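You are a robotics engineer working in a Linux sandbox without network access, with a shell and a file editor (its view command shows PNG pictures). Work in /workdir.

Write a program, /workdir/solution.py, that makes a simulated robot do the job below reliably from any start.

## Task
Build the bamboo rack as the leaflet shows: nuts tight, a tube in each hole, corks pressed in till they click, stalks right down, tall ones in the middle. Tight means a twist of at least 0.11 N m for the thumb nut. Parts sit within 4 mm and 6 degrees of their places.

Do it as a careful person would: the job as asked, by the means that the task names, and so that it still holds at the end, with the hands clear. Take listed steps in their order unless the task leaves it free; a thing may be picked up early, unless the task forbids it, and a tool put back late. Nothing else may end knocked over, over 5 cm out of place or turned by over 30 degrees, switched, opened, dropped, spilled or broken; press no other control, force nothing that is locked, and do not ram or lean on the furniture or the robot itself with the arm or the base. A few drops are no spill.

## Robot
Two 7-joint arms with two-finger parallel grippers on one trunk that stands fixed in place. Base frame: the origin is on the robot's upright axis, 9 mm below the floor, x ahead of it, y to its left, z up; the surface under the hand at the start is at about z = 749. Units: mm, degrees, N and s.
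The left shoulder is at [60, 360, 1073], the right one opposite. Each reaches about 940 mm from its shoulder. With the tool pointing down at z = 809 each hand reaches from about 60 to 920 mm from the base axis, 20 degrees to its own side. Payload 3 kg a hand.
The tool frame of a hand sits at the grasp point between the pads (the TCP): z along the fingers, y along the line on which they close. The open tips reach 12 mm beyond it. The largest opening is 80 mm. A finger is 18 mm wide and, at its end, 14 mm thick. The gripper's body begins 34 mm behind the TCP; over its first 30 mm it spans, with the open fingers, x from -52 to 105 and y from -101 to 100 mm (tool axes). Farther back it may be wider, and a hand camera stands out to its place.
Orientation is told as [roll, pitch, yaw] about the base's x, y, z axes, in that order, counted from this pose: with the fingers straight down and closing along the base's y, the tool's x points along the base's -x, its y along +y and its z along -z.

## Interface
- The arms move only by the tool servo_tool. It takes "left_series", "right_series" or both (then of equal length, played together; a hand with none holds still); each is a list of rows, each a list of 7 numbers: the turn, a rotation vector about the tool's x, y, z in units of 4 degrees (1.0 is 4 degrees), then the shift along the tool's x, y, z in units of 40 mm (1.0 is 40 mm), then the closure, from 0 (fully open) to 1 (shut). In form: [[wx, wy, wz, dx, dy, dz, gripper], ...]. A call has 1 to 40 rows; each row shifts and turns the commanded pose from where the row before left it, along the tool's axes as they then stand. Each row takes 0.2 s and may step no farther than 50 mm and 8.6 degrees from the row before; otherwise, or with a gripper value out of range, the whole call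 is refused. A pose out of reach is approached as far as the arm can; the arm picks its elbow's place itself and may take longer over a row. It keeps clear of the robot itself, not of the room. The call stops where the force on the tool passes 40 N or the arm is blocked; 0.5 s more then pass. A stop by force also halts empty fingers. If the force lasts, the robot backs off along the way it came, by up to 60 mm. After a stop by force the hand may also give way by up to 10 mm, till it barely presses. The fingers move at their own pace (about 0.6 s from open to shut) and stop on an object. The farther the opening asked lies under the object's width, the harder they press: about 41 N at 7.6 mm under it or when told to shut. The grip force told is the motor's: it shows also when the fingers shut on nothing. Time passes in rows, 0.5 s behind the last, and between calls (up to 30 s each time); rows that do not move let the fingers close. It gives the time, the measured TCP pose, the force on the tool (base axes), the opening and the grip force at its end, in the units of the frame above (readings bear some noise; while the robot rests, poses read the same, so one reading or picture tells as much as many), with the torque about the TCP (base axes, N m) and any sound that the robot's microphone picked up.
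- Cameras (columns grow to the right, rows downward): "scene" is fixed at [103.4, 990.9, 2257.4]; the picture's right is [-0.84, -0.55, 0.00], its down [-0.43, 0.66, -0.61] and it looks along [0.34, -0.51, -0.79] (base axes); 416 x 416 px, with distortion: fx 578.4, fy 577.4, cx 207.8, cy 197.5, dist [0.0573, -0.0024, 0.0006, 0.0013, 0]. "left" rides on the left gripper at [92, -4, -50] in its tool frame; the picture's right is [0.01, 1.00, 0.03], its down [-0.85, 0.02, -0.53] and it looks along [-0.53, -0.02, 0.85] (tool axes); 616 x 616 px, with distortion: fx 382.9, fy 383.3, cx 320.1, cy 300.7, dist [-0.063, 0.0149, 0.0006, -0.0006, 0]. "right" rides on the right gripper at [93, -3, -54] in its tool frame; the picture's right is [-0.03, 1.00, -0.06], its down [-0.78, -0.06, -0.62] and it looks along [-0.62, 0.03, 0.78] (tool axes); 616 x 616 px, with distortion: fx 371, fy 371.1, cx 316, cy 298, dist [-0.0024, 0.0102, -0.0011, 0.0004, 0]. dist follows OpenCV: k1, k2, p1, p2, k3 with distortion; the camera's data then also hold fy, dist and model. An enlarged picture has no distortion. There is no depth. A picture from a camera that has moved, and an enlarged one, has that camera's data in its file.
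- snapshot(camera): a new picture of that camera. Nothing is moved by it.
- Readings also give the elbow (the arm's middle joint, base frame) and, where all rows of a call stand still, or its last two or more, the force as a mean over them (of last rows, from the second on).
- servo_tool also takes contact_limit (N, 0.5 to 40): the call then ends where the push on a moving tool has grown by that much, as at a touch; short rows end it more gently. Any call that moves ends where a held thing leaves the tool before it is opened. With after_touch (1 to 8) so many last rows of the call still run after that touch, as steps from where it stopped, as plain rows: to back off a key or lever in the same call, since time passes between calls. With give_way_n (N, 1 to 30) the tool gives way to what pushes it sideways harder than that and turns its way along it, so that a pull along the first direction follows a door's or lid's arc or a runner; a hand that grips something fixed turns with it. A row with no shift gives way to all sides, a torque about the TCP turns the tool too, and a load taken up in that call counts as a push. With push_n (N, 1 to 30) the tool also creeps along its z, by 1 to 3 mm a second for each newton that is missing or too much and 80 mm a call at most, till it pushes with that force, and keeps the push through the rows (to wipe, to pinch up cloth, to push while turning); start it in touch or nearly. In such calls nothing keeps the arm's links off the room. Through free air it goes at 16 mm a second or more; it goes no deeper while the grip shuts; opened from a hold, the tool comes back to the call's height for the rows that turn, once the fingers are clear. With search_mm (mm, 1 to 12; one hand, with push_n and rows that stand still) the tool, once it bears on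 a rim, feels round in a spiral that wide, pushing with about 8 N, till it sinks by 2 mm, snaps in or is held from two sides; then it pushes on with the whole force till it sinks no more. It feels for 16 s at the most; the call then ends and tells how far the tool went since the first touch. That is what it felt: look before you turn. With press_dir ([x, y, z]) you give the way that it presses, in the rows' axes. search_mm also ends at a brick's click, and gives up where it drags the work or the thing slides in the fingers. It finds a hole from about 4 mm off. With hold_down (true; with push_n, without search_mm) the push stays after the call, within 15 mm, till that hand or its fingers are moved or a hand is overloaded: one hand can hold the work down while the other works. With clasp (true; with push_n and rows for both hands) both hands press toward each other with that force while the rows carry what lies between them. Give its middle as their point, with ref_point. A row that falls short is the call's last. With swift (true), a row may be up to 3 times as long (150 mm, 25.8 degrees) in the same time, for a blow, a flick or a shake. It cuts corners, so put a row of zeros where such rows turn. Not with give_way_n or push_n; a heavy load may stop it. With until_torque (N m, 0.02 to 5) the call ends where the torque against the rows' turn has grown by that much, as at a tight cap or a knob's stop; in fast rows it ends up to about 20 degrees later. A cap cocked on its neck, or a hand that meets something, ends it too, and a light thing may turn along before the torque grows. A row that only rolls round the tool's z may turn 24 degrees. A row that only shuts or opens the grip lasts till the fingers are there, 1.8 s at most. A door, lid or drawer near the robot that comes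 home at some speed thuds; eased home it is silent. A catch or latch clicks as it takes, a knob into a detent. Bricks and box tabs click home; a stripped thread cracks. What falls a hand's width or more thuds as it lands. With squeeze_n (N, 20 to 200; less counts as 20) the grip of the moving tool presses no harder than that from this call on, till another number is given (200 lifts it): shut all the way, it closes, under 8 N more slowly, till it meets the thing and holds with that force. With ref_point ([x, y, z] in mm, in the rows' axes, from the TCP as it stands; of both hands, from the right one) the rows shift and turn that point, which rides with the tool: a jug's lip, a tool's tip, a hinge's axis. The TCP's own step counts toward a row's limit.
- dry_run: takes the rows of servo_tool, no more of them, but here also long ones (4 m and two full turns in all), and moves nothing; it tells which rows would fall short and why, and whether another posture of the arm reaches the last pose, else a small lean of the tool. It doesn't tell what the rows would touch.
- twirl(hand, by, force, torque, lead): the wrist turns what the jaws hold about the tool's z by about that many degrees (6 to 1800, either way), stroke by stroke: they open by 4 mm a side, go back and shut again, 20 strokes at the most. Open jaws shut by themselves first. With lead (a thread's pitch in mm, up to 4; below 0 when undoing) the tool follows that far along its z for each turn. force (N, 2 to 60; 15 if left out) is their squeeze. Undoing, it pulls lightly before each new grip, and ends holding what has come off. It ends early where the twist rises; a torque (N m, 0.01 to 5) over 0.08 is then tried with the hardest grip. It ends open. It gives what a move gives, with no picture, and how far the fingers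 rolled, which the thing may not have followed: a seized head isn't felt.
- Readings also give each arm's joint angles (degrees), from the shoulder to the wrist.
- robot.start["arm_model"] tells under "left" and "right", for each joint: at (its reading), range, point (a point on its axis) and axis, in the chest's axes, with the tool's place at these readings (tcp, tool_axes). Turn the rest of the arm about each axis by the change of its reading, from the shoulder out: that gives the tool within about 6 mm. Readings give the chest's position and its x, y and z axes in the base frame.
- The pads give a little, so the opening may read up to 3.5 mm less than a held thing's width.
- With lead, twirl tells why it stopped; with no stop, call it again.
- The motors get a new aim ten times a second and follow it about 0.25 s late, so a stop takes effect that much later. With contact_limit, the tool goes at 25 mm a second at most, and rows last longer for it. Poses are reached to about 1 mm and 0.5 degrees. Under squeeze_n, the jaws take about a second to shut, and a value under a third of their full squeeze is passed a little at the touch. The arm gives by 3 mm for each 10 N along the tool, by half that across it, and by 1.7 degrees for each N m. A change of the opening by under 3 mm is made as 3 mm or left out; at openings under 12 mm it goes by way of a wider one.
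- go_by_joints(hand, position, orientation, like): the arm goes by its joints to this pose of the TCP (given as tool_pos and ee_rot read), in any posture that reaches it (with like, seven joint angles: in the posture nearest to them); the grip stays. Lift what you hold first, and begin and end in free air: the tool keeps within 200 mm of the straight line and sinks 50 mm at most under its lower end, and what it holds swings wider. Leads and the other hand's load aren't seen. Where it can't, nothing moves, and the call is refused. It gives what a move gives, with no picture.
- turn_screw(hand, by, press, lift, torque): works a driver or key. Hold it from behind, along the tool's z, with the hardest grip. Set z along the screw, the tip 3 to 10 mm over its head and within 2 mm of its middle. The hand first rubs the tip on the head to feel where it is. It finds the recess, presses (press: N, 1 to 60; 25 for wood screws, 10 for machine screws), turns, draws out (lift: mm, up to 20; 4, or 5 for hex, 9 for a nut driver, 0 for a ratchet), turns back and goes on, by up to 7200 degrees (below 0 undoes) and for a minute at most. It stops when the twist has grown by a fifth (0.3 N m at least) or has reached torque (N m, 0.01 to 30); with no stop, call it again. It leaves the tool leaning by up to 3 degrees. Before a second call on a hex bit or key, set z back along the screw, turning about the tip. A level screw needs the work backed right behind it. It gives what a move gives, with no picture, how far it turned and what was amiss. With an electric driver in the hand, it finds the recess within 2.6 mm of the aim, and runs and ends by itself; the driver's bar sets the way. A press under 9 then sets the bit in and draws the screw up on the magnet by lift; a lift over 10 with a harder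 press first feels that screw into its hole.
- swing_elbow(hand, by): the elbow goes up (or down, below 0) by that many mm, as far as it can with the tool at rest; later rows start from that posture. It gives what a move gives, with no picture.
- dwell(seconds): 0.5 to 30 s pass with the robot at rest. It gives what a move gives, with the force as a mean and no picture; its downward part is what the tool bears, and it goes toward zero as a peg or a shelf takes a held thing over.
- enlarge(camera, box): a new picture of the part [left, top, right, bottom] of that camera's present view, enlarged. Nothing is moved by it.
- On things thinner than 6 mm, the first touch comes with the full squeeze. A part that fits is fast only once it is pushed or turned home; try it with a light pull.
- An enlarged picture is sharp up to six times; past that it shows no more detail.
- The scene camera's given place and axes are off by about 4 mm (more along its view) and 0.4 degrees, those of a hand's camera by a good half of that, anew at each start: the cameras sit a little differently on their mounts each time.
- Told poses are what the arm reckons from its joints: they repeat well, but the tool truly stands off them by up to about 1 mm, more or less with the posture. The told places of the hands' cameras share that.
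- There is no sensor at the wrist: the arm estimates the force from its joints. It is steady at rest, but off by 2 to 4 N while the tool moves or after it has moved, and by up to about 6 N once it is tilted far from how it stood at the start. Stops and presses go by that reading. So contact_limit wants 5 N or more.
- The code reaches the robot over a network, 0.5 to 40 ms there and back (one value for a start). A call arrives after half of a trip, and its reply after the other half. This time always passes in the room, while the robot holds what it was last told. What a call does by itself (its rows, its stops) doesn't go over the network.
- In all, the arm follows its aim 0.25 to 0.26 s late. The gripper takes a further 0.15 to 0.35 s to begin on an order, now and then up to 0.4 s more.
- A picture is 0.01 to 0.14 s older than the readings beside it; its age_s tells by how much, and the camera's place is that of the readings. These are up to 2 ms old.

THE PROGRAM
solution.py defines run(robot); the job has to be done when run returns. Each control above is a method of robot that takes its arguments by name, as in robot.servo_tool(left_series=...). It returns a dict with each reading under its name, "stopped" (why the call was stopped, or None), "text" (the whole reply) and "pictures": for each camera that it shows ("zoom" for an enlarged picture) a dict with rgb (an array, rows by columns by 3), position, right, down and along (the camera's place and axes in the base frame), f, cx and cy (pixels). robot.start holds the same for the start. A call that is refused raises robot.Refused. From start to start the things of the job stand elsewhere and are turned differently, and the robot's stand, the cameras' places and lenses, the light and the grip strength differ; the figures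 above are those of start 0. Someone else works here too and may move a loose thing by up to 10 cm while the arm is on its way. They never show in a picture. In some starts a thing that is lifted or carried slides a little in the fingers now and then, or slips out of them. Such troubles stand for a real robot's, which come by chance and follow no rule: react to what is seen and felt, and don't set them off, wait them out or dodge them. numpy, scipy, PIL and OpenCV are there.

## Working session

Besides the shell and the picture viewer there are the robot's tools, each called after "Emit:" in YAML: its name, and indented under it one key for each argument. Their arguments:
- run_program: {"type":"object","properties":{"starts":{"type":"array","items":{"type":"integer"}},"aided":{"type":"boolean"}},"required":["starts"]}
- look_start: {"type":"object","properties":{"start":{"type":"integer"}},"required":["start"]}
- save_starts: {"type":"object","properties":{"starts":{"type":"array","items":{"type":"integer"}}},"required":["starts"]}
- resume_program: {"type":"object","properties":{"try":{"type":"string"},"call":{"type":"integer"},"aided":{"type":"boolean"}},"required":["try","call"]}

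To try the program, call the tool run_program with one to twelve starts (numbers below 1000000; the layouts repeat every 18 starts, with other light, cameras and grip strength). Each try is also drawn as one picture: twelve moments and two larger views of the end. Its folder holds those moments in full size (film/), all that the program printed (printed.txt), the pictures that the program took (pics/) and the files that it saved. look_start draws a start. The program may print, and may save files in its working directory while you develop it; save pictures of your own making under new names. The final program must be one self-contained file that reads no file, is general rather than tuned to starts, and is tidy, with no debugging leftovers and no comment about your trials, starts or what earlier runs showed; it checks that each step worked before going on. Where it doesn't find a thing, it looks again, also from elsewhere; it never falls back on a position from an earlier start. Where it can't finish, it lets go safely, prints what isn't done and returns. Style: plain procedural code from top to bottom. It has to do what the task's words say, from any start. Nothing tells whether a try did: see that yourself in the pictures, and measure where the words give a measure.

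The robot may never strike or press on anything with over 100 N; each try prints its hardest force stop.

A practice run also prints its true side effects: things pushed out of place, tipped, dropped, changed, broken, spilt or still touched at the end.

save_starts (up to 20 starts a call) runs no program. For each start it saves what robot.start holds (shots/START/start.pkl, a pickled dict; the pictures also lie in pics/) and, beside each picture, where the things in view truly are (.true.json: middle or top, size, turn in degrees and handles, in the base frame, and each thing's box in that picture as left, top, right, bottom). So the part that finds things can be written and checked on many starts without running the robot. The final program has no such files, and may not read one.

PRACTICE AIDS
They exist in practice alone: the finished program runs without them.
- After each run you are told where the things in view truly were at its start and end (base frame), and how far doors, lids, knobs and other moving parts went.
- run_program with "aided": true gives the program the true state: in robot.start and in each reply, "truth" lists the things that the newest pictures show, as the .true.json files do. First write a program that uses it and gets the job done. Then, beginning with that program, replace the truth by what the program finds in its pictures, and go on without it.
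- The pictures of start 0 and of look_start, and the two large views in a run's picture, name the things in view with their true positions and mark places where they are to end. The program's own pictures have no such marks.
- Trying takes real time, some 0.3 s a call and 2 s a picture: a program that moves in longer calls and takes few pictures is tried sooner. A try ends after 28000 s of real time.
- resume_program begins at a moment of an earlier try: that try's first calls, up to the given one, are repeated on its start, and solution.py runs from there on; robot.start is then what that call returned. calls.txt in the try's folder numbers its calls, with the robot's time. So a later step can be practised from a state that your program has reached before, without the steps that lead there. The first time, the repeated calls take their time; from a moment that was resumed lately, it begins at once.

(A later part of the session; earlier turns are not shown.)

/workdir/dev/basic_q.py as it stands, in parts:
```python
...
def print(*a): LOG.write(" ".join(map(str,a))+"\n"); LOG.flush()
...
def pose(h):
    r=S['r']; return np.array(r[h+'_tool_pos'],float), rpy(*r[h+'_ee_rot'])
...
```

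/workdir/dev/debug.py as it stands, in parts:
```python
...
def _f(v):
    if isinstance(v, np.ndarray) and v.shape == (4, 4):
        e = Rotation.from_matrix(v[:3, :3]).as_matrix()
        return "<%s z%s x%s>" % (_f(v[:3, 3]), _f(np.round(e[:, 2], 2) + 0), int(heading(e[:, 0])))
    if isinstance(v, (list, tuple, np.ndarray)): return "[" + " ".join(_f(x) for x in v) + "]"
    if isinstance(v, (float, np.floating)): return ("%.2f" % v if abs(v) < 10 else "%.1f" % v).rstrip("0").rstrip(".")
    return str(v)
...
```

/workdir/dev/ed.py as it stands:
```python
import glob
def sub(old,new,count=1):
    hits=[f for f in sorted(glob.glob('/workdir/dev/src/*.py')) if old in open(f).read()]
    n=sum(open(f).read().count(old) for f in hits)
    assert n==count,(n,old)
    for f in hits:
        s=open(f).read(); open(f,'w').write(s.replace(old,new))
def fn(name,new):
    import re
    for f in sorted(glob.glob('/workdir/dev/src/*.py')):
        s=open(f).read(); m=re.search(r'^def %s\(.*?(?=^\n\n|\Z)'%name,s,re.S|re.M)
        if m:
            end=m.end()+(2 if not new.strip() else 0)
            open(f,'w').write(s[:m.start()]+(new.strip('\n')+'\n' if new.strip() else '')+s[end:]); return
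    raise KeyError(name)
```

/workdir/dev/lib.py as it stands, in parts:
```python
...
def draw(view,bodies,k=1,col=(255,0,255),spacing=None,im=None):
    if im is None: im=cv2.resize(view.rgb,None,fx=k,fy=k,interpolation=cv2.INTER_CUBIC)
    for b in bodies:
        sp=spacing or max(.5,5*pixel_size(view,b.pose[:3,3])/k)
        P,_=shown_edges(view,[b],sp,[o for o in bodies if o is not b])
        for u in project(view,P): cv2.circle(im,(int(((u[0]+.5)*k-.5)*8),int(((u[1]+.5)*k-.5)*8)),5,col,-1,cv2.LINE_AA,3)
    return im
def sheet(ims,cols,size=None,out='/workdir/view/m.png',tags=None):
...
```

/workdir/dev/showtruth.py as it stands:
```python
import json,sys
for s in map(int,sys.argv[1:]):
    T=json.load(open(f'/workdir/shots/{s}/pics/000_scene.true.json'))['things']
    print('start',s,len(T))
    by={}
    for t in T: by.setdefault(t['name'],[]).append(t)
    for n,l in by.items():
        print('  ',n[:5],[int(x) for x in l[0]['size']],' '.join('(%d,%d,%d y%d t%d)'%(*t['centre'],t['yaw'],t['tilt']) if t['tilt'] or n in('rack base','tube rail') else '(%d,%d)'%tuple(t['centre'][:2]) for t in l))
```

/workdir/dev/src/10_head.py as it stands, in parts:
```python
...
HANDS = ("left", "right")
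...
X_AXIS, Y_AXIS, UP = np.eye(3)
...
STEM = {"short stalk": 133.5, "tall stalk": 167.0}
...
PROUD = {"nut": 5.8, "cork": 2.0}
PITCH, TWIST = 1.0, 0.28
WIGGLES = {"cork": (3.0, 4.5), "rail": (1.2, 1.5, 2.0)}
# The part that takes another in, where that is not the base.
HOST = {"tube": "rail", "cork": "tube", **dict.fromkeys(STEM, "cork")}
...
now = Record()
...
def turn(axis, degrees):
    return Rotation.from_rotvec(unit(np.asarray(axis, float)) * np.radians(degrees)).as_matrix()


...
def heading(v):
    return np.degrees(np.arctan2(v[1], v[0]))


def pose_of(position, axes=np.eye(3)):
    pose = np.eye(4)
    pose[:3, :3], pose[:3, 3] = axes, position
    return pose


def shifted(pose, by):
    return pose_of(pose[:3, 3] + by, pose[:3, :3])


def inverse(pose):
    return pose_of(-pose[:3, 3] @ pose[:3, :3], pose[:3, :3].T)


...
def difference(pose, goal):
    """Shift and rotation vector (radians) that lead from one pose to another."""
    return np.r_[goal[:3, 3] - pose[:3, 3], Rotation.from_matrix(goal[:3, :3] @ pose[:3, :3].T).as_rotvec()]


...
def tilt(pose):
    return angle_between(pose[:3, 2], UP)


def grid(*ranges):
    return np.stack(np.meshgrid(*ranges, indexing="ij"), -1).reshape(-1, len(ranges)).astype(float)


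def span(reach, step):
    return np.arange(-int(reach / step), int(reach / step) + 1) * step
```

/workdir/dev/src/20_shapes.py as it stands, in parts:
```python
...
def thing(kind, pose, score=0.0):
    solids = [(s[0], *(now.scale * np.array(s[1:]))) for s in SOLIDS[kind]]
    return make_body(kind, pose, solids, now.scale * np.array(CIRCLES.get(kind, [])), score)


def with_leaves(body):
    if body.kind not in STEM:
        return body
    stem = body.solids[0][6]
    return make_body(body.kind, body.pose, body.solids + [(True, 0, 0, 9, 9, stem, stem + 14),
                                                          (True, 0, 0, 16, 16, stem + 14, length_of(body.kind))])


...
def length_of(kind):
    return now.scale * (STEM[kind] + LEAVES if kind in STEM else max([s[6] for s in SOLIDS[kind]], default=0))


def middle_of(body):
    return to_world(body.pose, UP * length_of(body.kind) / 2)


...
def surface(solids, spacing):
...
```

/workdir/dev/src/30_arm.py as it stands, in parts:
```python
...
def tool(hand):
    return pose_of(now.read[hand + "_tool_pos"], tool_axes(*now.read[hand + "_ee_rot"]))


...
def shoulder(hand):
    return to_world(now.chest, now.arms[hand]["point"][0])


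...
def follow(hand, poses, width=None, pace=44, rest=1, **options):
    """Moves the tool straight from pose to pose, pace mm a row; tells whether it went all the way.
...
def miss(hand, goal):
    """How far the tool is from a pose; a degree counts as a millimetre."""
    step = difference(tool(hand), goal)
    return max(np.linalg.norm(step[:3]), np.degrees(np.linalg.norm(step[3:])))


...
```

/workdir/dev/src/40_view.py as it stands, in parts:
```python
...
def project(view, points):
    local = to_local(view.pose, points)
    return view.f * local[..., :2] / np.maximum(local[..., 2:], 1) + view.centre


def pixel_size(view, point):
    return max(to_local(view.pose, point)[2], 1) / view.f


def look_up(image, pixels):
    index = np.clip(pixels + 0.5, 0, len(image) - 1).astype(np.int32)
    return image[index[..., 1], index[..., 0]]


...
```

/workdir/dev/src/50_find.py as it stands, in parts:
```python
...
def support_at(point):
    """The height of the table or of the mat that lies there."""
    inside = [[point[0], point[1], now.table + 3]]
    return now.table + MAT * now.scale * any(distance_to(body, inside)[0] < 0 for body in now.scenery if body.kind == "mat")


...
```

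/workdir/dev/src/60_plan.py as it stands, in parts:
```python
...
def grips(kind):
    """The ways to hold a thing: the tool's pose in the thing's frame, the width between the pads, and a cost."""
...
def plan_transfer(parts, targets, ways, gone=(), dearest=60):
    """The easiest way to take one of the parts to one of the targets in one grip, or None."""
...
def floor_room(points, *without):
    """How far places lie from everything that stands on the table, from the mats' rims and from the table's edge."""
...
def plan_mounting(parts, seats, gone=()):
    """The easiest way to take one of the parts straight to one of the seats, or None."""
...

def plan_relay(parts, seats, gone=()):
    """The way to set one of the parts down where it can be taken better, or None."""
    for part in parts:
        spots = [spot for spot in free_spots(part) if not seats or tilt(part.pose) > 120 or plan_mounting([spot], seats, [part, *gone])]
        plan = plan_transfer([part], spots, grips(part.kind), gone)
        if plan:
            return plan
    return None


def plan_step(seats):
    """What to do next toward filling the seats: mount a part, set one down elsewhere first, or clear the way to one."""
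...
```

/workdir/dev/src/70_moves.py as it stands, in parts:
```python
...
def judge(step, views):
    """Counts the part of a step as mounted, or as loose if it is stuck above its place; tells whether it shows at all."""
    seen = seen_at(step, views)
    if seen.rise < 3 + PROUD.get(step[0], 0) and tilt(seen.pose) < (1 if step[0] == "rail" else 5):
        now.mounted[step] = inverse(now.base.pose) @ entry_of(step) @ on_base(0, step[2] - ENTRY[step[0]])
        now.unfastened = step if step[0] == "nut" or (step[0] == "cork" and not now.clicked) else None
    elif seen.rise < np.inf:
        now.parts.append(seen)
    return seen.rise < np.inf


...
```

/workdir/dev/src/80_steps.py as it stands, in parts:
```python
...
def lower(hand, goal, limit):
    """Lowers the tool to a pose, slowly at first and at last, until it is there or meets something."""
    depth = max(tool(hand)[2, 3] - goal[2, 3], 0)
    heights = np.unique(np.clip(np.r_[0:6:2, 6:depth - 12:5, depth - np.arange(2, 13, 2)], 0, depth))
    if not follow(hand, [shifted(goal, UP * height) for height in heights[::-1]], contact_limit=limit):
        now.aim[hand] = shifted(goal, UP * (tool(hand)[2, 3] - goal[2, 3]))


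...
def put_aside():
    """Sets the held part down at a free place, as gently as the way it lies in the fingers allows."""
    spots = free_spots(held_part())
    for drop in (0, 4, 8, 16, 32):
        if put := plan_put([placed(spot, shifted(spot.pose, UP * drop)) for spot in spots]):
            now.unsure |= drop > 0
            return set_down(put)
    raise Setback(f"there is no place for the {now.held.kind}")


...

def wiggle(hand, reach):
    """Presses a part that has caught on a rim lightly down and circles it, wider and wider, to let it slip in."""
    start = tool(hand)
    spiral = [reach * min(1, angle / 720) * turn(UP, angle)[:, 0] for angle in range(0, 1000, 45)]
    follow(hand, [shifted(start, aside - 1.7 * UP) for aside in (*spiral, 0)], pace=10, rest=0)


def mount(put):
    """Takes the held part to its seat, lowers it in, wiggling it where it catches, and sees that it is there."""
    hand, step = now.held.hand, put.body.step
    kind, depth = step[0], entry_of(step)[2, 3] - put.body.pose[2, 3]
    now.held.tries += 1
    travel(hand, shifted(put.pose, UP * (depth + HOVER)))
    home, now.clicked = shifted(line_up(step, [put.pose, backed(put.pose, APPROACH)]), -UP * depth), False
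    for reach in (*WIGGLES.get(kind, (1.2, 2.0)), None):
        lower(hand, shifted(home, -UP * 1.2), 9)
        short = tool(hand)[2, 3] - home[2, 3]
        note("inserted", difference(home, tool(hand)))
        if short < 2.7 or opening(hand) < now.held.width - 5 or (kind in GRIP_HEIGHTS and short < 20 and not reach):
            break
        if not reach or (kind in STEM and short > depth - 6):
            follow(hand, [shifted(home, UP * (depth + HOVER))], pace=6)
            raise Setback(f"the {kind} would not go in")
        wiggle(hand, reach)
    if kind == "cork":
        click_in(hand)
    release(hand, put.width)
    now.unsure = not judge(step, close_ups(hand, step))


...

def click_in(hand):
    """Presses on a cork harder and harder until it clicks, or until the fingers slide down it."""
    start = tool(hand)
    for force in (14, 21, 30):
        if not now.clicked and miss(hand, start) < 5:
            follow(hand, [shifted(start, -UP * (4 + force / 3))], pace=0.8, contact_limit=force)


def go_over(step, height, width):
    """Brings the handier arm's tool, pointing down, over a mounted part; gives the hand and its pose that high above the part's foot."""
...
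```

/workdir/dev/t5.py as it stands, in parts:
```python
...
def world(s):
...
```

View /workdir/view/m.png

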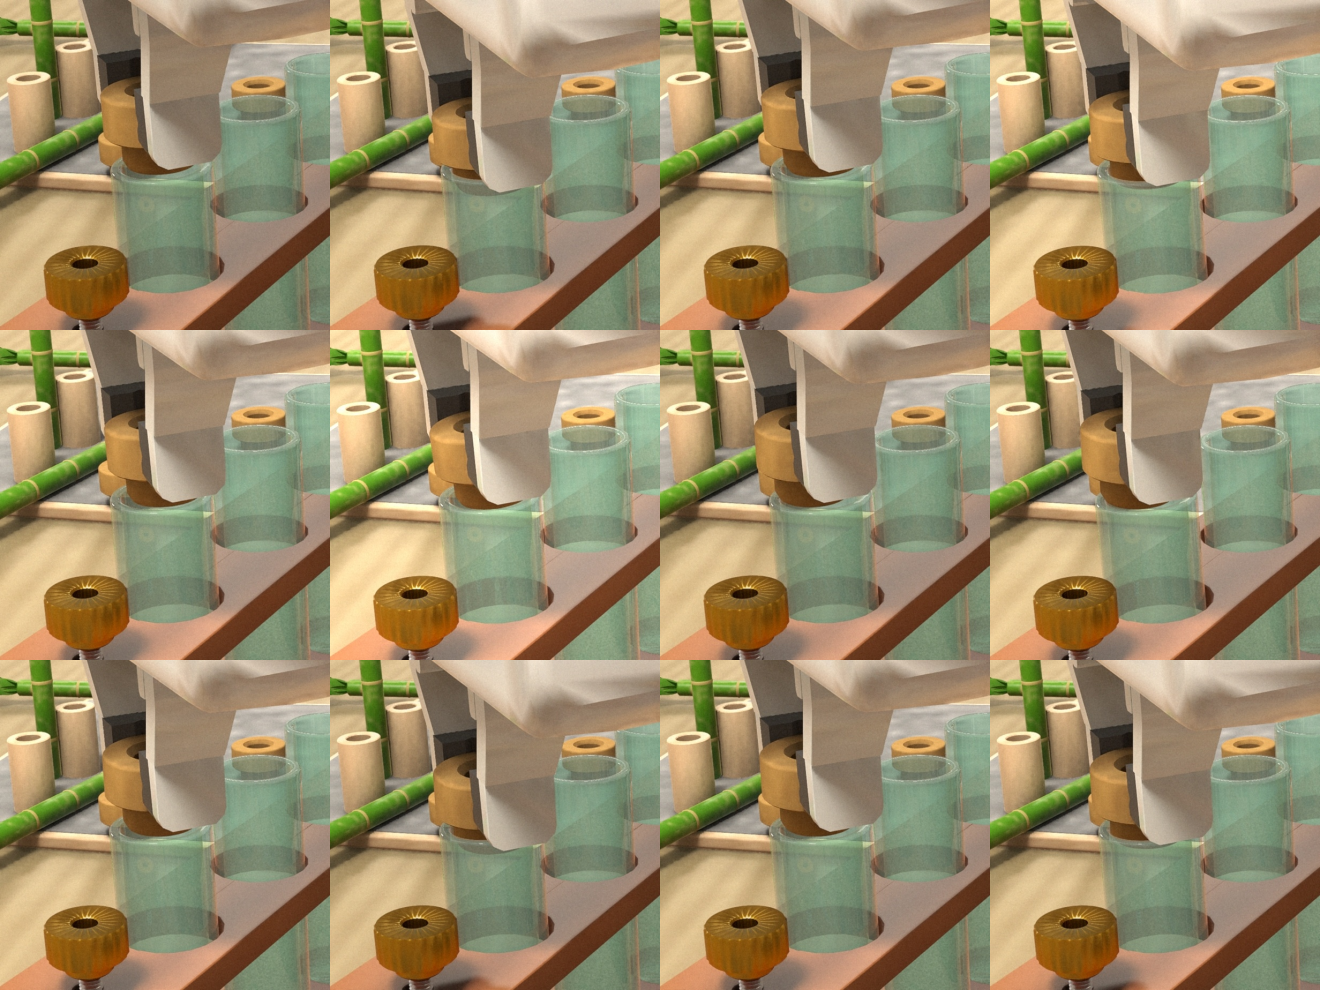

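```bash
cd /workdir/dev; cat > _e.py <<'E'
from ed import *
sub('''WIGGLES = {"cork": (3.0, 4.5), "rail": (1.2, 1.5, 2.0)}
''','')
sub('''def mount(put):''','''def dab(hand, home, reach):
    """Dabs a cork down at places all round until it slips in; circling it would only drag its loose tube along."""
    for k in range(1, 13):
        caught, aside = tool(hand)[2, 3] - home[2, 3], reach * np.sqrt(k / 30) * turn(UP, 137.5 * k)[:, 0]
        if caught > 2.2:
            lifted = at_height(now.aim[hand], tool(hand)[2, 3] + 1.2)
            follow(hand, [lifted, shifted(home, aside + UP * (caught + 1.2)), shifted(home, aside + UP * 0.8)], pace=3, rest=0)


def mount(put):''')
sub('''def inverse(pose):''','''def at_height(pose, z):
    return pose_of([*pose[:2, 3], z], pose[:3, :3])


def inverse(pose):''')
sub('''shifted(goal, UP * (tool(hand)[2, 3] - goal[2, 3]))''','''at_height(goal, tool(hand)[2, 3])''')
sub('''for reach in (*WIGGLES.get(kind, (1.2, 2.0)), None):''','''for reach in (1.2, 1.6, 2.0, None):''')
sub('''        wiggle(hand, reach)
''','''        dab(hand, home, reach) if kind == "cork" else wiggle(hand, home, reach)
''')
fn('wiggle','''
def wiggle(hand, home, reach):
    """Presses a part that has caught on a rim lightly down and circles it, wider and wider, to let it slip in."""
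    pressing = at_height(home, tool(hand)[2, 3] - 1.7)
    spiral = [reach * min(1, angle / 720) * turn(UP, angle)[:, 0] for angle in range(0, 1000, 45)]
    follow(hand, [shifted(pressing, aside) for aside in (*spiral, 0)], pace=10, rest=0)
''')
fn('click_in','''
def click_in(hand):
    """Presses on a cork harder and harder until it clicks or the fingers slide down it, then eases off."""
    start = tool(hand)
    for _ in range(12):
        if not now.clicked and now.read[hand + "_contact_force"][2] < 31 and miss(hand, start) < 6:
            follow(hand, [shifted(now.aim[hand], -2 * UP)], pace=1.5, rest=0)
    follow(hand, [at_height(now.aim[hand], tool(hand)[2, 3] - 0.5)], pace=4)
''')
sub('''        now.unfastened = step if step[0] == "nut" or (step[0] == "cork" and not now.clicked) else None
''','''        fast = step[0] not in PROUD or (step[0] == "cork" and now.clicked and seen.rise < 1.3)
        now.unfastened = None if fast else step
''')
E
python3 _e.py; cat t5.py; cat lib.py; cat tops.py; for n in 2 5 16; do python3 showtruth.py $n | grep -i "tube\|base"; done
```

```text
from lib import *
def world(s):
    V,pts,T,O,C=fixed(s); C[0]=780; f=f'/workdir/data/{s}/world.pkl'
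    st=pickle.load(open(f'/workdir/shots/{s}/start.pkl','rb'))
    vars(now).update(read=st,arms=st['arm_model'],chest=pose_of(st['chest position'],np.transpose(st['chest axes'])),mounted={},held=None,parts=[O[1]],rests=[thing('rests',O[2].pose)])
    if not os.path.exists(f):
        for kind in ("short stalk", "tube", "cork", "sleeve", "nut"): find_missing(kind,V,C,(300,640))
        pickle.dump(([(b.kind,b.pose) for b in now.parts],find_table_edge(V,O[0].pose[:3,3])),open(f,'wb')); print(s,len(now.parts),[c for c in cmp(now.parts,T).split(',') if 'XXX' in c])
    P,now.table_edge=pickle.load(open(f,'rb')); now.parts=[thing(*p) for p in P]
    err=now.camera_error; now.camera_error=dict.fromkeys(HANDS,np.eye(4))
    now.lens = {hand: make_view(st["pictures"][hand], hand, []) for hand in HANDS}
    now.camera = {hand: inverse(tool(hand)) @ now.lens[hand].pose for hand in HANDS}; now.camera_error=err
    return V
def desc(p): return '%s%s l%d h%d c%.0f/%.0f'%(p.hand[0].upper(),'' if hasattr(p.put.body,'step') else '>RELAY',p.grip.lean,p.grip.pose[2,3],p.pick.cost,p.put.cost-getattr(p.put.body,'cost',0))
if __name__=='__main__':
  for s in map(int,sys.argv[1:]):
    world(s); t0=time.time(); out=[]; p=plan_base(); hands=[]
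    if p: out.append('BASE %s %s'%(np.round(difference(now.base.pose,p.put.body.pose)[[0,1,5]]*[1,1,57.3]),desc(p))); old=now.base; now.base=thing('base',p.put.body.pose); hands=[old]
    out.append('strain %.1f'%rack_strain(now.base.pose)); last=None
    cv2.imwrite(f'/workdir/view/top{s}.png',topview(hands,title=s)[::-1,::-1,::-1])
    for n in range(30):
        seats=open_seats()
        if not seats: break
        t=time.time()
        try: p=plan_step(seats)
        except Setback as e:
            out.append('FAIL(%s)'%e); seat=seats[0]; cv2.imwrite(f'/workdir/view/fail{s}.png',topview(title=s)[::-1,::-1,::-1])
        else:
            k=p.pick.body.kind; out.append(('' if k==last else k.upper()[:5]+' ')+desc(p)+(' %.0fs'%(time.time()-t) if time.time()-t>8 else '')); last=k
            now.parts=[q for q in now.parts if q is not p.pick.body]; seat=p.put.body
        if hasattr(seat,'step'): now.mounted[seat.step]=inverse(now.base.pose)@seat.pose
        else: now.parts.append(thing(seat.kind,seat.pose))
    print(s,'%.0fs'%(time.time()-t0),'; '.join(out),flush=True)
import glob,pickle,os,sys,time,json
os.environ.setdefault('OMP_NUM_THREADS','1'); os.environ.setdefault('OPENBLAS_NUM_THREADS','1')
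for _f in sorted(glob.glob('/workdir/dev/src/*.py')): exec(compile(open(_f).read(),_f,'exec'))
np.set_printoptions(precision=2,suppress=True,linewidth=170)
NAMES={'rack base':'base','brass sleeve':'sleeve','tube rail':'rail','glass tube':'tube','short bamboo stalk':'short stalk','tall bamboo stalk':'tall stalk','thumb nut':'nut','cork':'cork'}
def load(s,tags=('first','survey')):
    A=pickle.load(open(f'/workdir/data/{s}/pics.pkl','rb'))
    now.scale=1.0; now.camera_error={h:np.eye(4) for h in HANDS}
    def hands(p):
        if 'read' not in p: return [gripper(pose_of(*p['tool']),80)]
        return [gripper(pose_of(p['read'][h+'_tool_pos'],tool_axes(*p['read'][h+'_ee_rot'])),80) for h in HANDS]
    V=[make_view(p,p['cam'],hands(p)) for p in A if p['tag'] in ('first','survey')]
    f=f'/workdir/data/{s}/cal2.pkl'
    if os.path.exists(f):
        poses,now.camera_error,pts=pickle.load(open(f,'rb'))
        for v,p in zip(V,poses): v.pose=p
    else:
        pts=calibrate(V); pickle.dump(([v.pose for v in V],now.camera_error,pts),open(f,'wb'))
    if 'geo' in tags: V=[make_view(p,p['cam'],hands(p)) for p in A if p['tag']=='geo' and 'box' in p]
    T=[dict(t,kind=NAMES[t['name']]) for t in A[0]['truth']]
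    return V,pts,T
def draw(view,bodies,k=1,col=(255,0,255),spacing=None,im=None):
    if im is None: im=cv2.resize(view.rgb,None,fx=k,fy=k,interpolation=cv2.INTER_CUBIC)
    for b in bodies:
        sp=spacing or max(.5,5*pixel_size(view,b.pose[:3,3])/k)
        P,_=shown_edges(view,[b],sp,[o for o in bodies if o is not b])
        for u in project(view,P): cv2.circle(im,(int(((u[0]+.5)*k-.5)*8),int(((u[1]+.5)*k-.5)*8)),5,col,-1,cv2.LINE_AA,3)
    return im
def sheet(ims,cols,size=None,out='/workdir/view/m.png',tags=None):
    c=[]
    for i,im in enumerate(ims):
        im=np.ascontiguousarray(im[::-1,::-1])
        if size: im=cv2.resize(im,(size,size),interpolation=cv2.INTER_AREA)
        if tags: cv2.putText(im,str(tags[i]),(4,16),0,.5,(255,0,0),2)
        c.append(im)
    while len(c)%cols: c.append(0*c[0])
    cv2.imwrite(out,np.vstack([np.hstack(c[i:i+cols]) for i in range(0,len(c),cols)])[...,::-1])
def cmp(found,T):
    out=[]
    for b in found:
        m=middle_of(b); c=[t for t in T if t['kind']==b.kind]
        t=min(c,key=lambda t:np.linalg.norm(np.array(t['centre'])-m)) if c else None
        e=np.linalg.norm(np.array(t['centre'])-m) if t else 99
        out.append('%s%.2f/%s%s'%(b.kind[0] if 'stalk' in b.kind else '',b.score,'%.1f'%e if e<20 else '?' if b.kind=='cork' else 'XXX',' t%d'%tilt(b.pose) if tilt(b.pose)>3 else ''))
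    return ', '.join(out)
def fixed(s):
    V,pts,T=load(s); f=f'/workdir/data/{s}/fixed.pkl'; c=np.array(T[0]['centre'],float)
    if not os.path.exists(f):
        base=find_boards('base',V,c,(100,100),[T[0]['foot_top_z'][0]],True)[0]; now.scale=base.scale; now.table=base.pose[2,3]
        L=c+[0,290,0];R=c+[0,-290,0]; L[0]=R[0]=730
        rail=find_boards('rail',V,L,(200,200),[now.table+18],True)[0]; now.scale=rail.scale
        sc=find_mat('tube holder',V,L)+find_mat('stalk holder',V,R)
        pickle.dump((now.scale,now.table,[(b.kind,b.pose) for b in [base,rail]+sc]),open(f,'wb'))
    now.scale,now.table,B=pickle.load(open(f,'rb')); B=[thing(*b) for b in B]; now.base=B[0]; B+=find_leaflet(pts,V); now.scenery=B[2:]
    return V,pts,T,B,np.array([730,c[1],0])
exec(open('/workdir/dev/debug.py').read().split('def note')[0].replace('open("log.txt", "w")','None'))
def note(*a): print(*[_f(x) for x in a])
def show(*a): pass
def checkpoint(*a): pass
def state(run,n):
    vars(now).update(pickle.load(open(f'/workdir/runs/{run}/state{n}.pkl','rb')))
def shot(run,n):
    d=pickle.load(open(f'/workdir/runs/{run}/d{n:03d}.pkl','rb')); vars(now).update(d['state']); V=[]
    for v in d['views']:
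        w=make_view(dict(rgb=cv2.imdecode(v['jpg'],1),f=v['f'],cx=v['centre'][0],cy=v['centre'][1],right=X_AXIS,down=Y_AXIS,along=UP,position=UP),v['hand'],v['hands']); w.pose=v['pose']; V.append(w)
    return V,d['bodies']
COL={'base':(150,90,40),'rail':(190,110,70),'sleeve':(220,170,0),'nut':(255,0,0),'tube':(0,170,200),'cork':(200,0,200),'short stalk':(0,200,0),'tall stalk':(0,110,0),'mat':(215,215,225),'leaflet':(170,170,170),'hand':(0,0,255)}
def topview(extra=(),k=0.7,title=''):
    y0=now.scenery[0].pose[1,3]-290; im=np.full((int(620*k),int(1000*k),3),255,np.uint8)
    px=lambda P:np.int32(np.c_[(y0+500-P[:,1])*k,(1040-P[:,0])*k])
    for b in sorted(obstacles(),key=lambda b:b.kind!='mat')+list(extra):
        for s in b.solids:
            h=cv2.convexHull(px(to_world(b.pose,surface([s],5)))); c=COL.get(b.kind,(90,90,90))
            if b.kind in('hand','leaflet') or 'holder' in b.kind or any(b is e for e in extra): cv2.polylines(im,[h],True,c,1)
            else: cv2.fillPoly(im,[h],c)
    a=np.radians(np.arange(-80,80,2))
    for h in HANDS: cv2.polylines(im,[px(shoulder(h)[:2]+790*np.c_[np.cos(a),np.sin(a)])],False,(255,150,150),1)
    cv2.polylines(im,[px(to_world(now.table_edge,[[0,-700,0],[0,700,0]]))],False,(0,0,0),1)
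    cv2.putText(im,str(title),(4,20),0,.7,(0,0,0),2); return im[::-1,::-1]
import cv2,sys,numpy as np
I=[cv2.imread(f'/workdir/view/{a if a[0]=="f" else "top"+a}.png') for a in sys.argv[1:]]
if len(I)%2: I.append(I[0]*0)
cv2.imwrite('/workdir/view/m.png',np.vstack([np.hstack(I[i:i+2]) for i in range(0,len(I),2)]))
   tube  [255, 44, 9] (812,274,765 y-105 t0)
   tube  [240, 41, 8] (650,494,759 y-92 t0)
   tube  [251, 43, 9] (683,436,763 y-79 t0)
```

```bash
cd /workdir/dev; (python3 t5.py 2 16 > /tmp/a.txt &  python3 t5.py 5 > /tmp/b.txt; wait); cat /tmp/a.txt /tmp/b.txt; python3 tops.py fail2 fail5 fail16 5
```

```text
2 42s BASE [-75.  15.  60.] L>RELAY l0 h25 c9/8; strain 0.0; SLEEV L l0 h43 c7/8; L l0 h43 c8/9; RAIL L l0 h7 c9/8; NUT R l0 h14 c6/8; R l0 h14 c6/7; TUBE L l-15 h89 c9/7; L l-15 h89 c9/8; L l45 h88 c12/11; FAIL(no tube can be taken); CORK R l0 h21 c6/8; R l0 h21 c7/8; R l0 h21 c7/8; SHORT R>RELAY l-60 h123 c11/9 11s; CORK R l0 h21 c9/8; SHORT R l90 h122 c8/11; TALL  R l75 h157 c10/10; R l90 h125 c8/14; SHORT R l-60 h123 c9/13
16 31s BASE [-120.  -45.   60.] L>RELAY l0 h25 c9/7; strain 0.0; SLEEV L l0 h42 c8/7; L l0 h42 c8/8; RAIL L l0 h7 c8/7; NUT L l0 h14 c9/6; R l15 h16 c7/7; TUBE L l0 h88 c8/7; L l0 h88 c8/7; L l0 h88 c9/7; FAIL(no tube can be taken); CORK L l0 h21 c9/6; R l0 h21 c7/7; R l-15 h23 c10/7; SHORT R>RELAY l90 h120 c9/8; CORK R l0 h21 c10/7; SHORT R l90 h120 c8/10; TALL  R l90 h153 c9/8; R l-90 h153 c9/9; SHORT R l-75 h121 c11/11
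5 56s strain 6.5; SLEEV L l0 h40 c6/8; L l30 h40 c10/9; RAIL L l0 h7 c8/8; NUT L l0 h14 c8/7; L l-15 h16 c9/8; TUBE L l0 h84 c8/7; L l0 h84 c9/8; L l0 h84 c9/8; FAIL(no tube can be taken); CORK L l-15 h23 c9/7; L l-30 h24 c10/8; R l60 h23 c9/10; SHORT R>RELAY l90 h114 c12/9; CORK R l45 h24 c9/12; SHORT L l-75 h115 c7/12; TALL  R l75 h147 c9/11; R l60 h148 c10/11; SHORT L>RELAY l-45 h117 c16/9 23s; L l90 h114 c9/13
```

View /workdir/view/m.png

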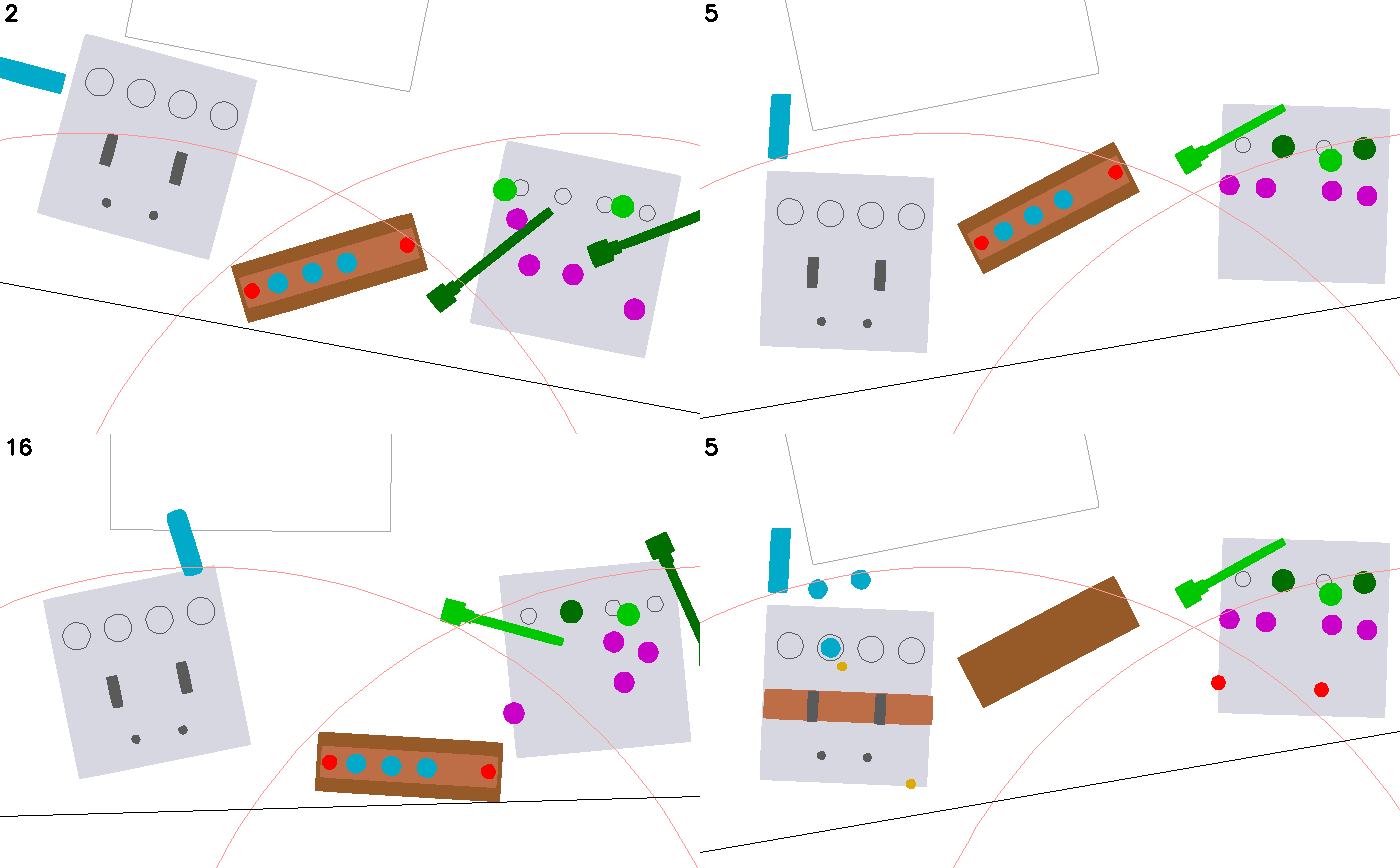

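```bash
cd /workdir/dev; cat > t6.py <<'E'
from t5 import *
ims=[]
for s in (2,5,16):
    V=world(s)
    b=[p for p in now.parts if p.kind=='tube' and tilt(p.pose)>10][0]; m=middle_of(b)
    print(s,_f(b.pose),now.table,now.scale,np.linalg.norm((m-shoulder('left'))[:2]),heading(m-shoulder('left')),shoulder('left'))
    c=[]
    for v in V:
        u=project(v,m); r=100/pixel_size(v,m)
        if look_up(v.free,u[None])[0]:
            im=draw(v,[b,now.scenery[-1]],2); c.append((r,cv2.resize(cv2.getRectSubPix(im,(int(4*r),int(4*r)),tuple(2*u)),(350,350))))
    c=[x[1] for x in sorted(c,key=lambda x:-x[0])][:4]; ims+=c+[0*c[0]]*(4-len(c))
sheet(ims,4)
print(now.arms['left']['range'])
E
python3 t6.py
```

```text
Traceback (most recent call last):
  File "/workdir/dev/t6.py", line 6, in <module>
    print(s,_f(b.pose),now.table,now.scale,np.linalg.norm((m-shoulder('left'))[:2]),heading(m-shoulder('left')),shoulder('left'))
            ^^
NameError: name '_f' is not defined
```

View /workdir/view/m.png

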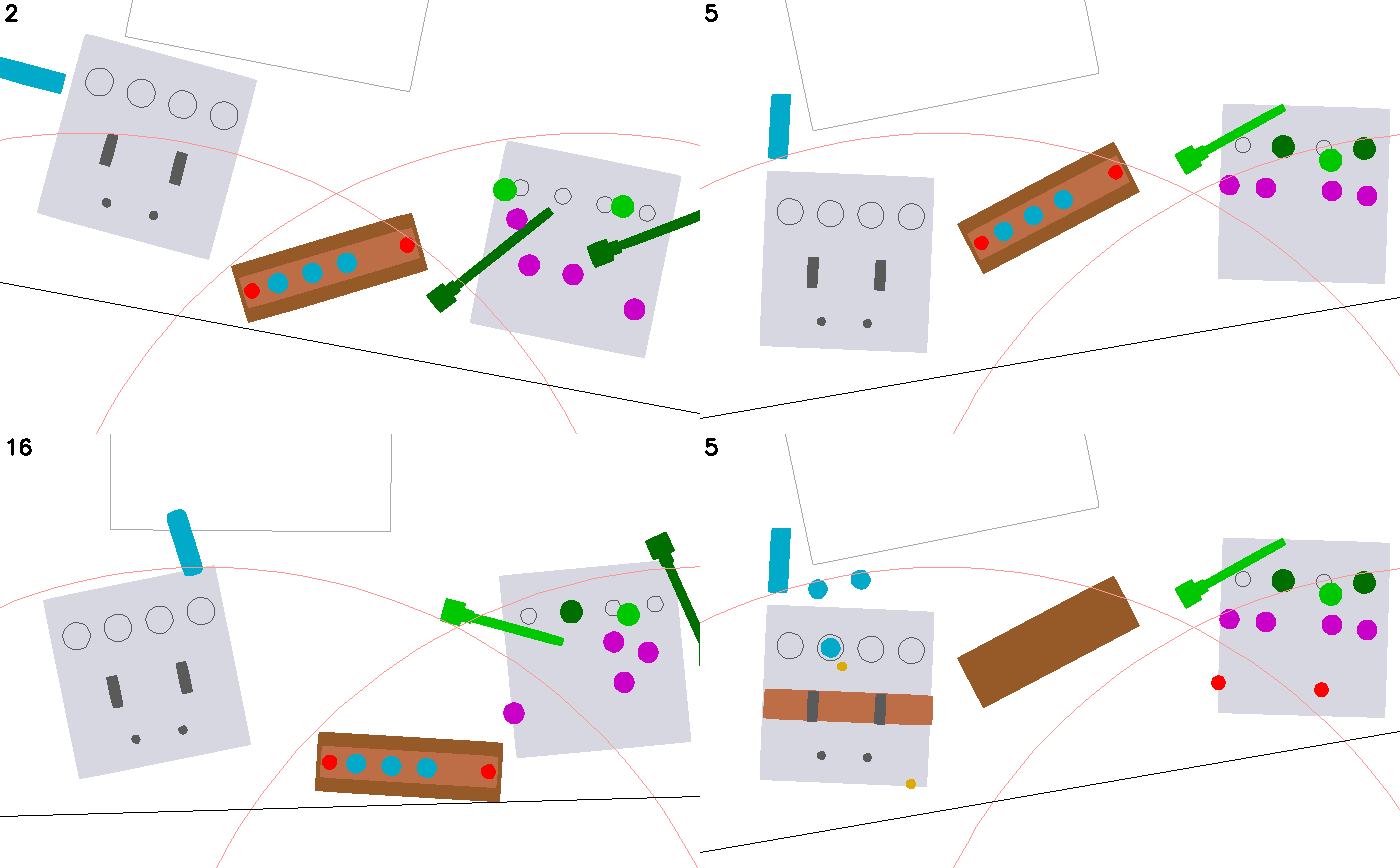

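```bash
cd /workdir/dev; echo "fmt=_f" >> lib.py; sed -i 's/_f(/fmt(/' t6.py; python3 t6.py
```

```text
2 <[919.4 390.1 754.7] z[0.26 0.97 -0.01] x-14> 742.2779126167062 1.0284496897122142 875.6409706894053 5.0949612212848985 [  59.83  360.11 1073.2 ]
5 <[812.3 594.3 748.3] z[1 -0.05 0.01] x107> 736.8620130672058 0.9656306176601708 831.6971911611047 16.204884113228715 [  60.   359.9 1073.1]
16 <[844 376.1 750.6] z[0.82 0.26 0.51] x-13> 741.4088432756154 1.0102852119868158 824.3662404481831 1.9828493850089017 [  59.99  360.02 1072.8 ]
[[-164.0, 164.0], [-99.0, 99.0], [-164.0, 164.0], [6.0, 174.0], [-164.0, 164.0], [-33.0, 179.0], [-209.0, 119.0]]
```

View /workdir/view/m.png

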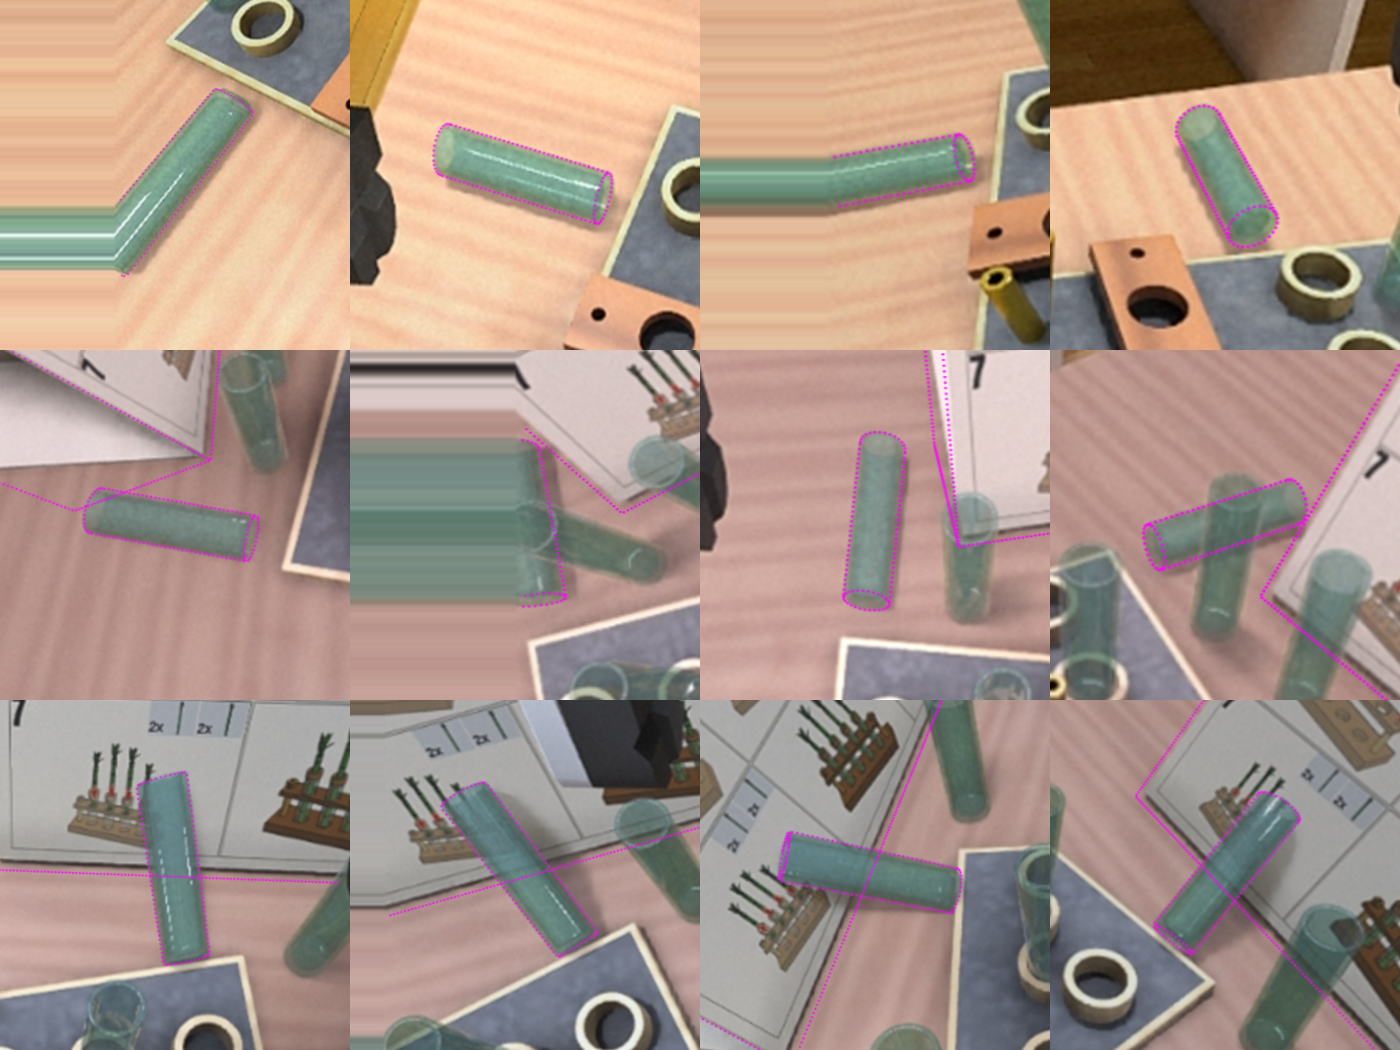

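```bash
cd /workdir/dev; cat > _e.py <<'E'
from ed import *
fn('free_spots','''
def free_spots(part):
    """The part at free places that suit both arms, upright and lying, as far as it can rest like that."""
    places = grid(np.arange(440, 800, 20), now.base.pose[1, 3] + span(380, 20), [0])
    strain = np.max([np.linalg.norm((places - shoulder(hand))[:, :2], axis=1) for hand in HANDS], 0)
    skin, spots = surface(with_leaves(part).solids, 40) - UP * length_of(part.kind) / 2, []
    for lean in (87,) if part.kind in STEM else (0,) if part.kind == "rail" else (0, 90):
        options, chosen = [], []
        for yaw in range(0, 360, 30) if lean or part.kind == "rail" else (0,):
            axes = turn(UP, yaw) @ turn(Y_AXIS, lean)
            room = floor_room(places[:, None] + skin @ axes.T, part).min(1)
            costs = np.maximum(0, 60 - room) / 10 + np.maximum(0, strain - 650) / 30 + lean / 15
            options += [(cost, place, axes) for cost, place in zip(costs[room > 15], places[room > 15])]
        for cost, place, axes in sorted(options, key=lambda option: option[0]):
            foot = place - axes[:, 2] * [1, 1, 0] * length_of(part.kind) / 2
            spot = pose_of(foot + UP * (support_at(place) + (lean > 0) * part.solids[0][3]), axes)
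            if all(np.linalg.norm(difference(spot, other.pose) * [1, 1, 1, 90, 90, 90]) > 90 for other in chosen):
                chosen.append(Record(**vars(thing(part.kind, spot)), cost=cost))
            if len(chosen) == (10 if lean else 4):
                break
        spots += chosen
    return spots
''')
fn('plan_relay','''
def plan_relay(parts, seats, gone=()):
    """The way to set one of the parts down where it can be taken better, or None."""
    for part in parts:
        spots = free_spots(part)
        while plan := plan_transfer([part], spots, grips(part.kind), gone):
            if not seats or part.kind in PROUD or plan_mounting([plan.put.body], seats, [part, *gone]):
                return plan
            spots = [spot for spot in spots if spot is not plan.put.body]
    return None
''')
E
python3 _e.py; sed -i 's/seat=seats\[0\]; cv2.imwrite(\(.*\))$/cv2.imwrite(\1); break/' t5.py;  (python3 t5.py 2 16 7 14 > /tmp/a.txt &  python3 t5.py 5 4 13 > /tmp/b.txt; wait); cat /tmp/a.txt /tmp/b.txt
```

```text
2 14s BASE [-75.  15.  60.] L>RELAY l0 h25 c9/8; strain 0.0; SLEEV L l0 h43 c7/8; L l0 h43 c8/9; RAIL L l0 h7 c9/8; NUT R l0 h14 c6/8; R l0 h14 c6/7; TUBE L l-15 h89 c9/7; L l-15 h89 c9/8; L l45 h88 c12/11; FAIL(no tube can be taken)
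16 60s BASE [-120.  -45.   60.] L>RELAY l0 h25 c9/7; strain 0.0; SLEEV L l0 h42 c8/7; L l0 h42 c8/8; RAIL L l0 h7 c8/7; NUT L l0 h14 c9/6; R l15 h16 c7/7; TUBE L l0 h88 c8/7; L l0 h88 c8/7; L l0 h88 c9/7; L>RELAY l-75 h85 c16/10 27s; R l-45 h87 c7/10; CORK L l0 h21 c9/6; R l0 h21 c7/7; R l-15 h23 c10/7; SHORT R>RELAY l90 h120 c9/8; CORK R l0 h21 c10/7; SHORT R l90 h120 c8/10; TALL  R l90 h153 c9/8; R l-90 h153 c9/9; SHORT R l-75 h121 c11/11
7 53s BASE [ 0.  0. 30.] L>RELAY l0 h25 c8/8; strain 0.0; SLEEV L l0 h43 c7/7; L l0 h43 c10/9; RAIL L l0 h7 c7/7; NUT R l0 h14 c7/8; R l75 h14 c7/8; TUBE L l0 h90 c7/7; L l0 h90 c8/7; L l0 h90 c8/7; L l0 h90 c8/8; CORK R l0 h21 c7/8; R l0 h21 c8/8; R l0 h21 c8/8; SHORT R>RELAY l-90 h123 c12/7 9s; CORK R l-15 h23 c8/8; SHORT R l90 h123 c9/11; TALL  R l60 h159 c11/9; SHORT R l75 h124 c10/11; TALL  R>RELAY l135 h49 c15/13 17s; R l90 h126 c9/13
14 82s BASE [-30.   0. -10.] L>RELAY l0 h25 c8/8; strain 0.0; SLEEV L l0 h41 c7/7; TUBE L>RELAY l0 h86 c8/8 20s; SLEEV L l0 h41 c9/9; RAIL L l0 h7 c8/7; NUT R l0 h14 c8/7; R l0 h14 c7/8; TUBE R l0 h86 c7/8; L l0 h86 c8/7; L l0 h86 c8/8; L l0 h86 c8/8; CORK R l0 h21 c8/8; R l0 h21 c8/8; R l15 h23 c10/8; SHORT R>RELAY l90 h117 c9/8; CORK R l0 h21 c8/8; SHORT L l-90 h117 c8/11; R l90 h117 c9/11; TALL  R>RELAY l-90 h49 c11/7 17s; L l90 h120 c9/10; R l75 h151 c24/14 12s
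5 69s strain 6.5; SLEEV L l0 h40 c6/8; L l30 h40 c10/9; RAIL L l0 h7 c8/8; NUT L l0 h14 c8/7; L l-15 h16 c9/8; TUBE L l0 h84 c8/7; L l0 h84 c9/8; L l0 h84 c9/8; L>RELAY l110 h10 c15/9 30s; R l-45 h83 c10/16; CORK L l-15 h23 c9/7; L l-30 h24 c10/8; R l60 h23 c9/10; SHORT R>RELAY l90 h114 c12/9; CORK R l45 h24 c9/12; SHORT L l-75 h115 c7/12; TALL  R l75 h147 c9/11; R l60 h148 c10/11; SHORT L>RELAY l-45 h117 c16/9; L l90 h114 c9/13
4 48s BASE [-60. -30. -20.] R>RELAY l0 h25 c10/9; strain 0.0; SLEEV L l0 h41 c7/7; L l-30 h41 c9/8; RAIL L l0 h7 c11/7; NUT L l0 h14 c8/6; R l0 h14 c8/8; TUBE L l0 h85 c8/7; L l-15 h85 c9/7; L l90 h82 c9/18; L>RELAY l90 h82 c17/9 13s; R l0 h85 c7/8; CORK R l0 h21 c8/8; R l0 h21 c8/8; R l-15 h23 c8/8; R l0 h21 c15/8; SHORT R l90 h116 c9/11; TALL  R l75 h149 c10/9; R l75 h149 c14/9; SHORT R>RELAY l110 h115 c12/7; L l90 h116 c9/13
13 56s BASE [-105.   45.  -10.] R>RELAY l0 h25 c9/8; strain 0.0; SLEEV L l0 h41 c7/8; L l0 h41 c7/9; TUBE L>RELAY l0 h86 c9/7; RAIL L l0 h7 c8/8; NUT R l0 h14 c6/8; R l0 h14 c7/7; TUBE L l0 h86 c7/7; L l0 h86 c8/7; L l0 h86 c8/8; L l-15 h86 c9/9; CORK R l0 h21 c7/8; R l0 h21 c7/8; R l0 h21 c7/8; R l0 h21 c7/8; SHORT R l90 h117 c10/11; TALL  R l-90 h150 c10/14; R>RELAY l-75 h89 c12/7 18s; L l90 h120 c9/11; SHORT R l75 h118 c16/11 10s
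```

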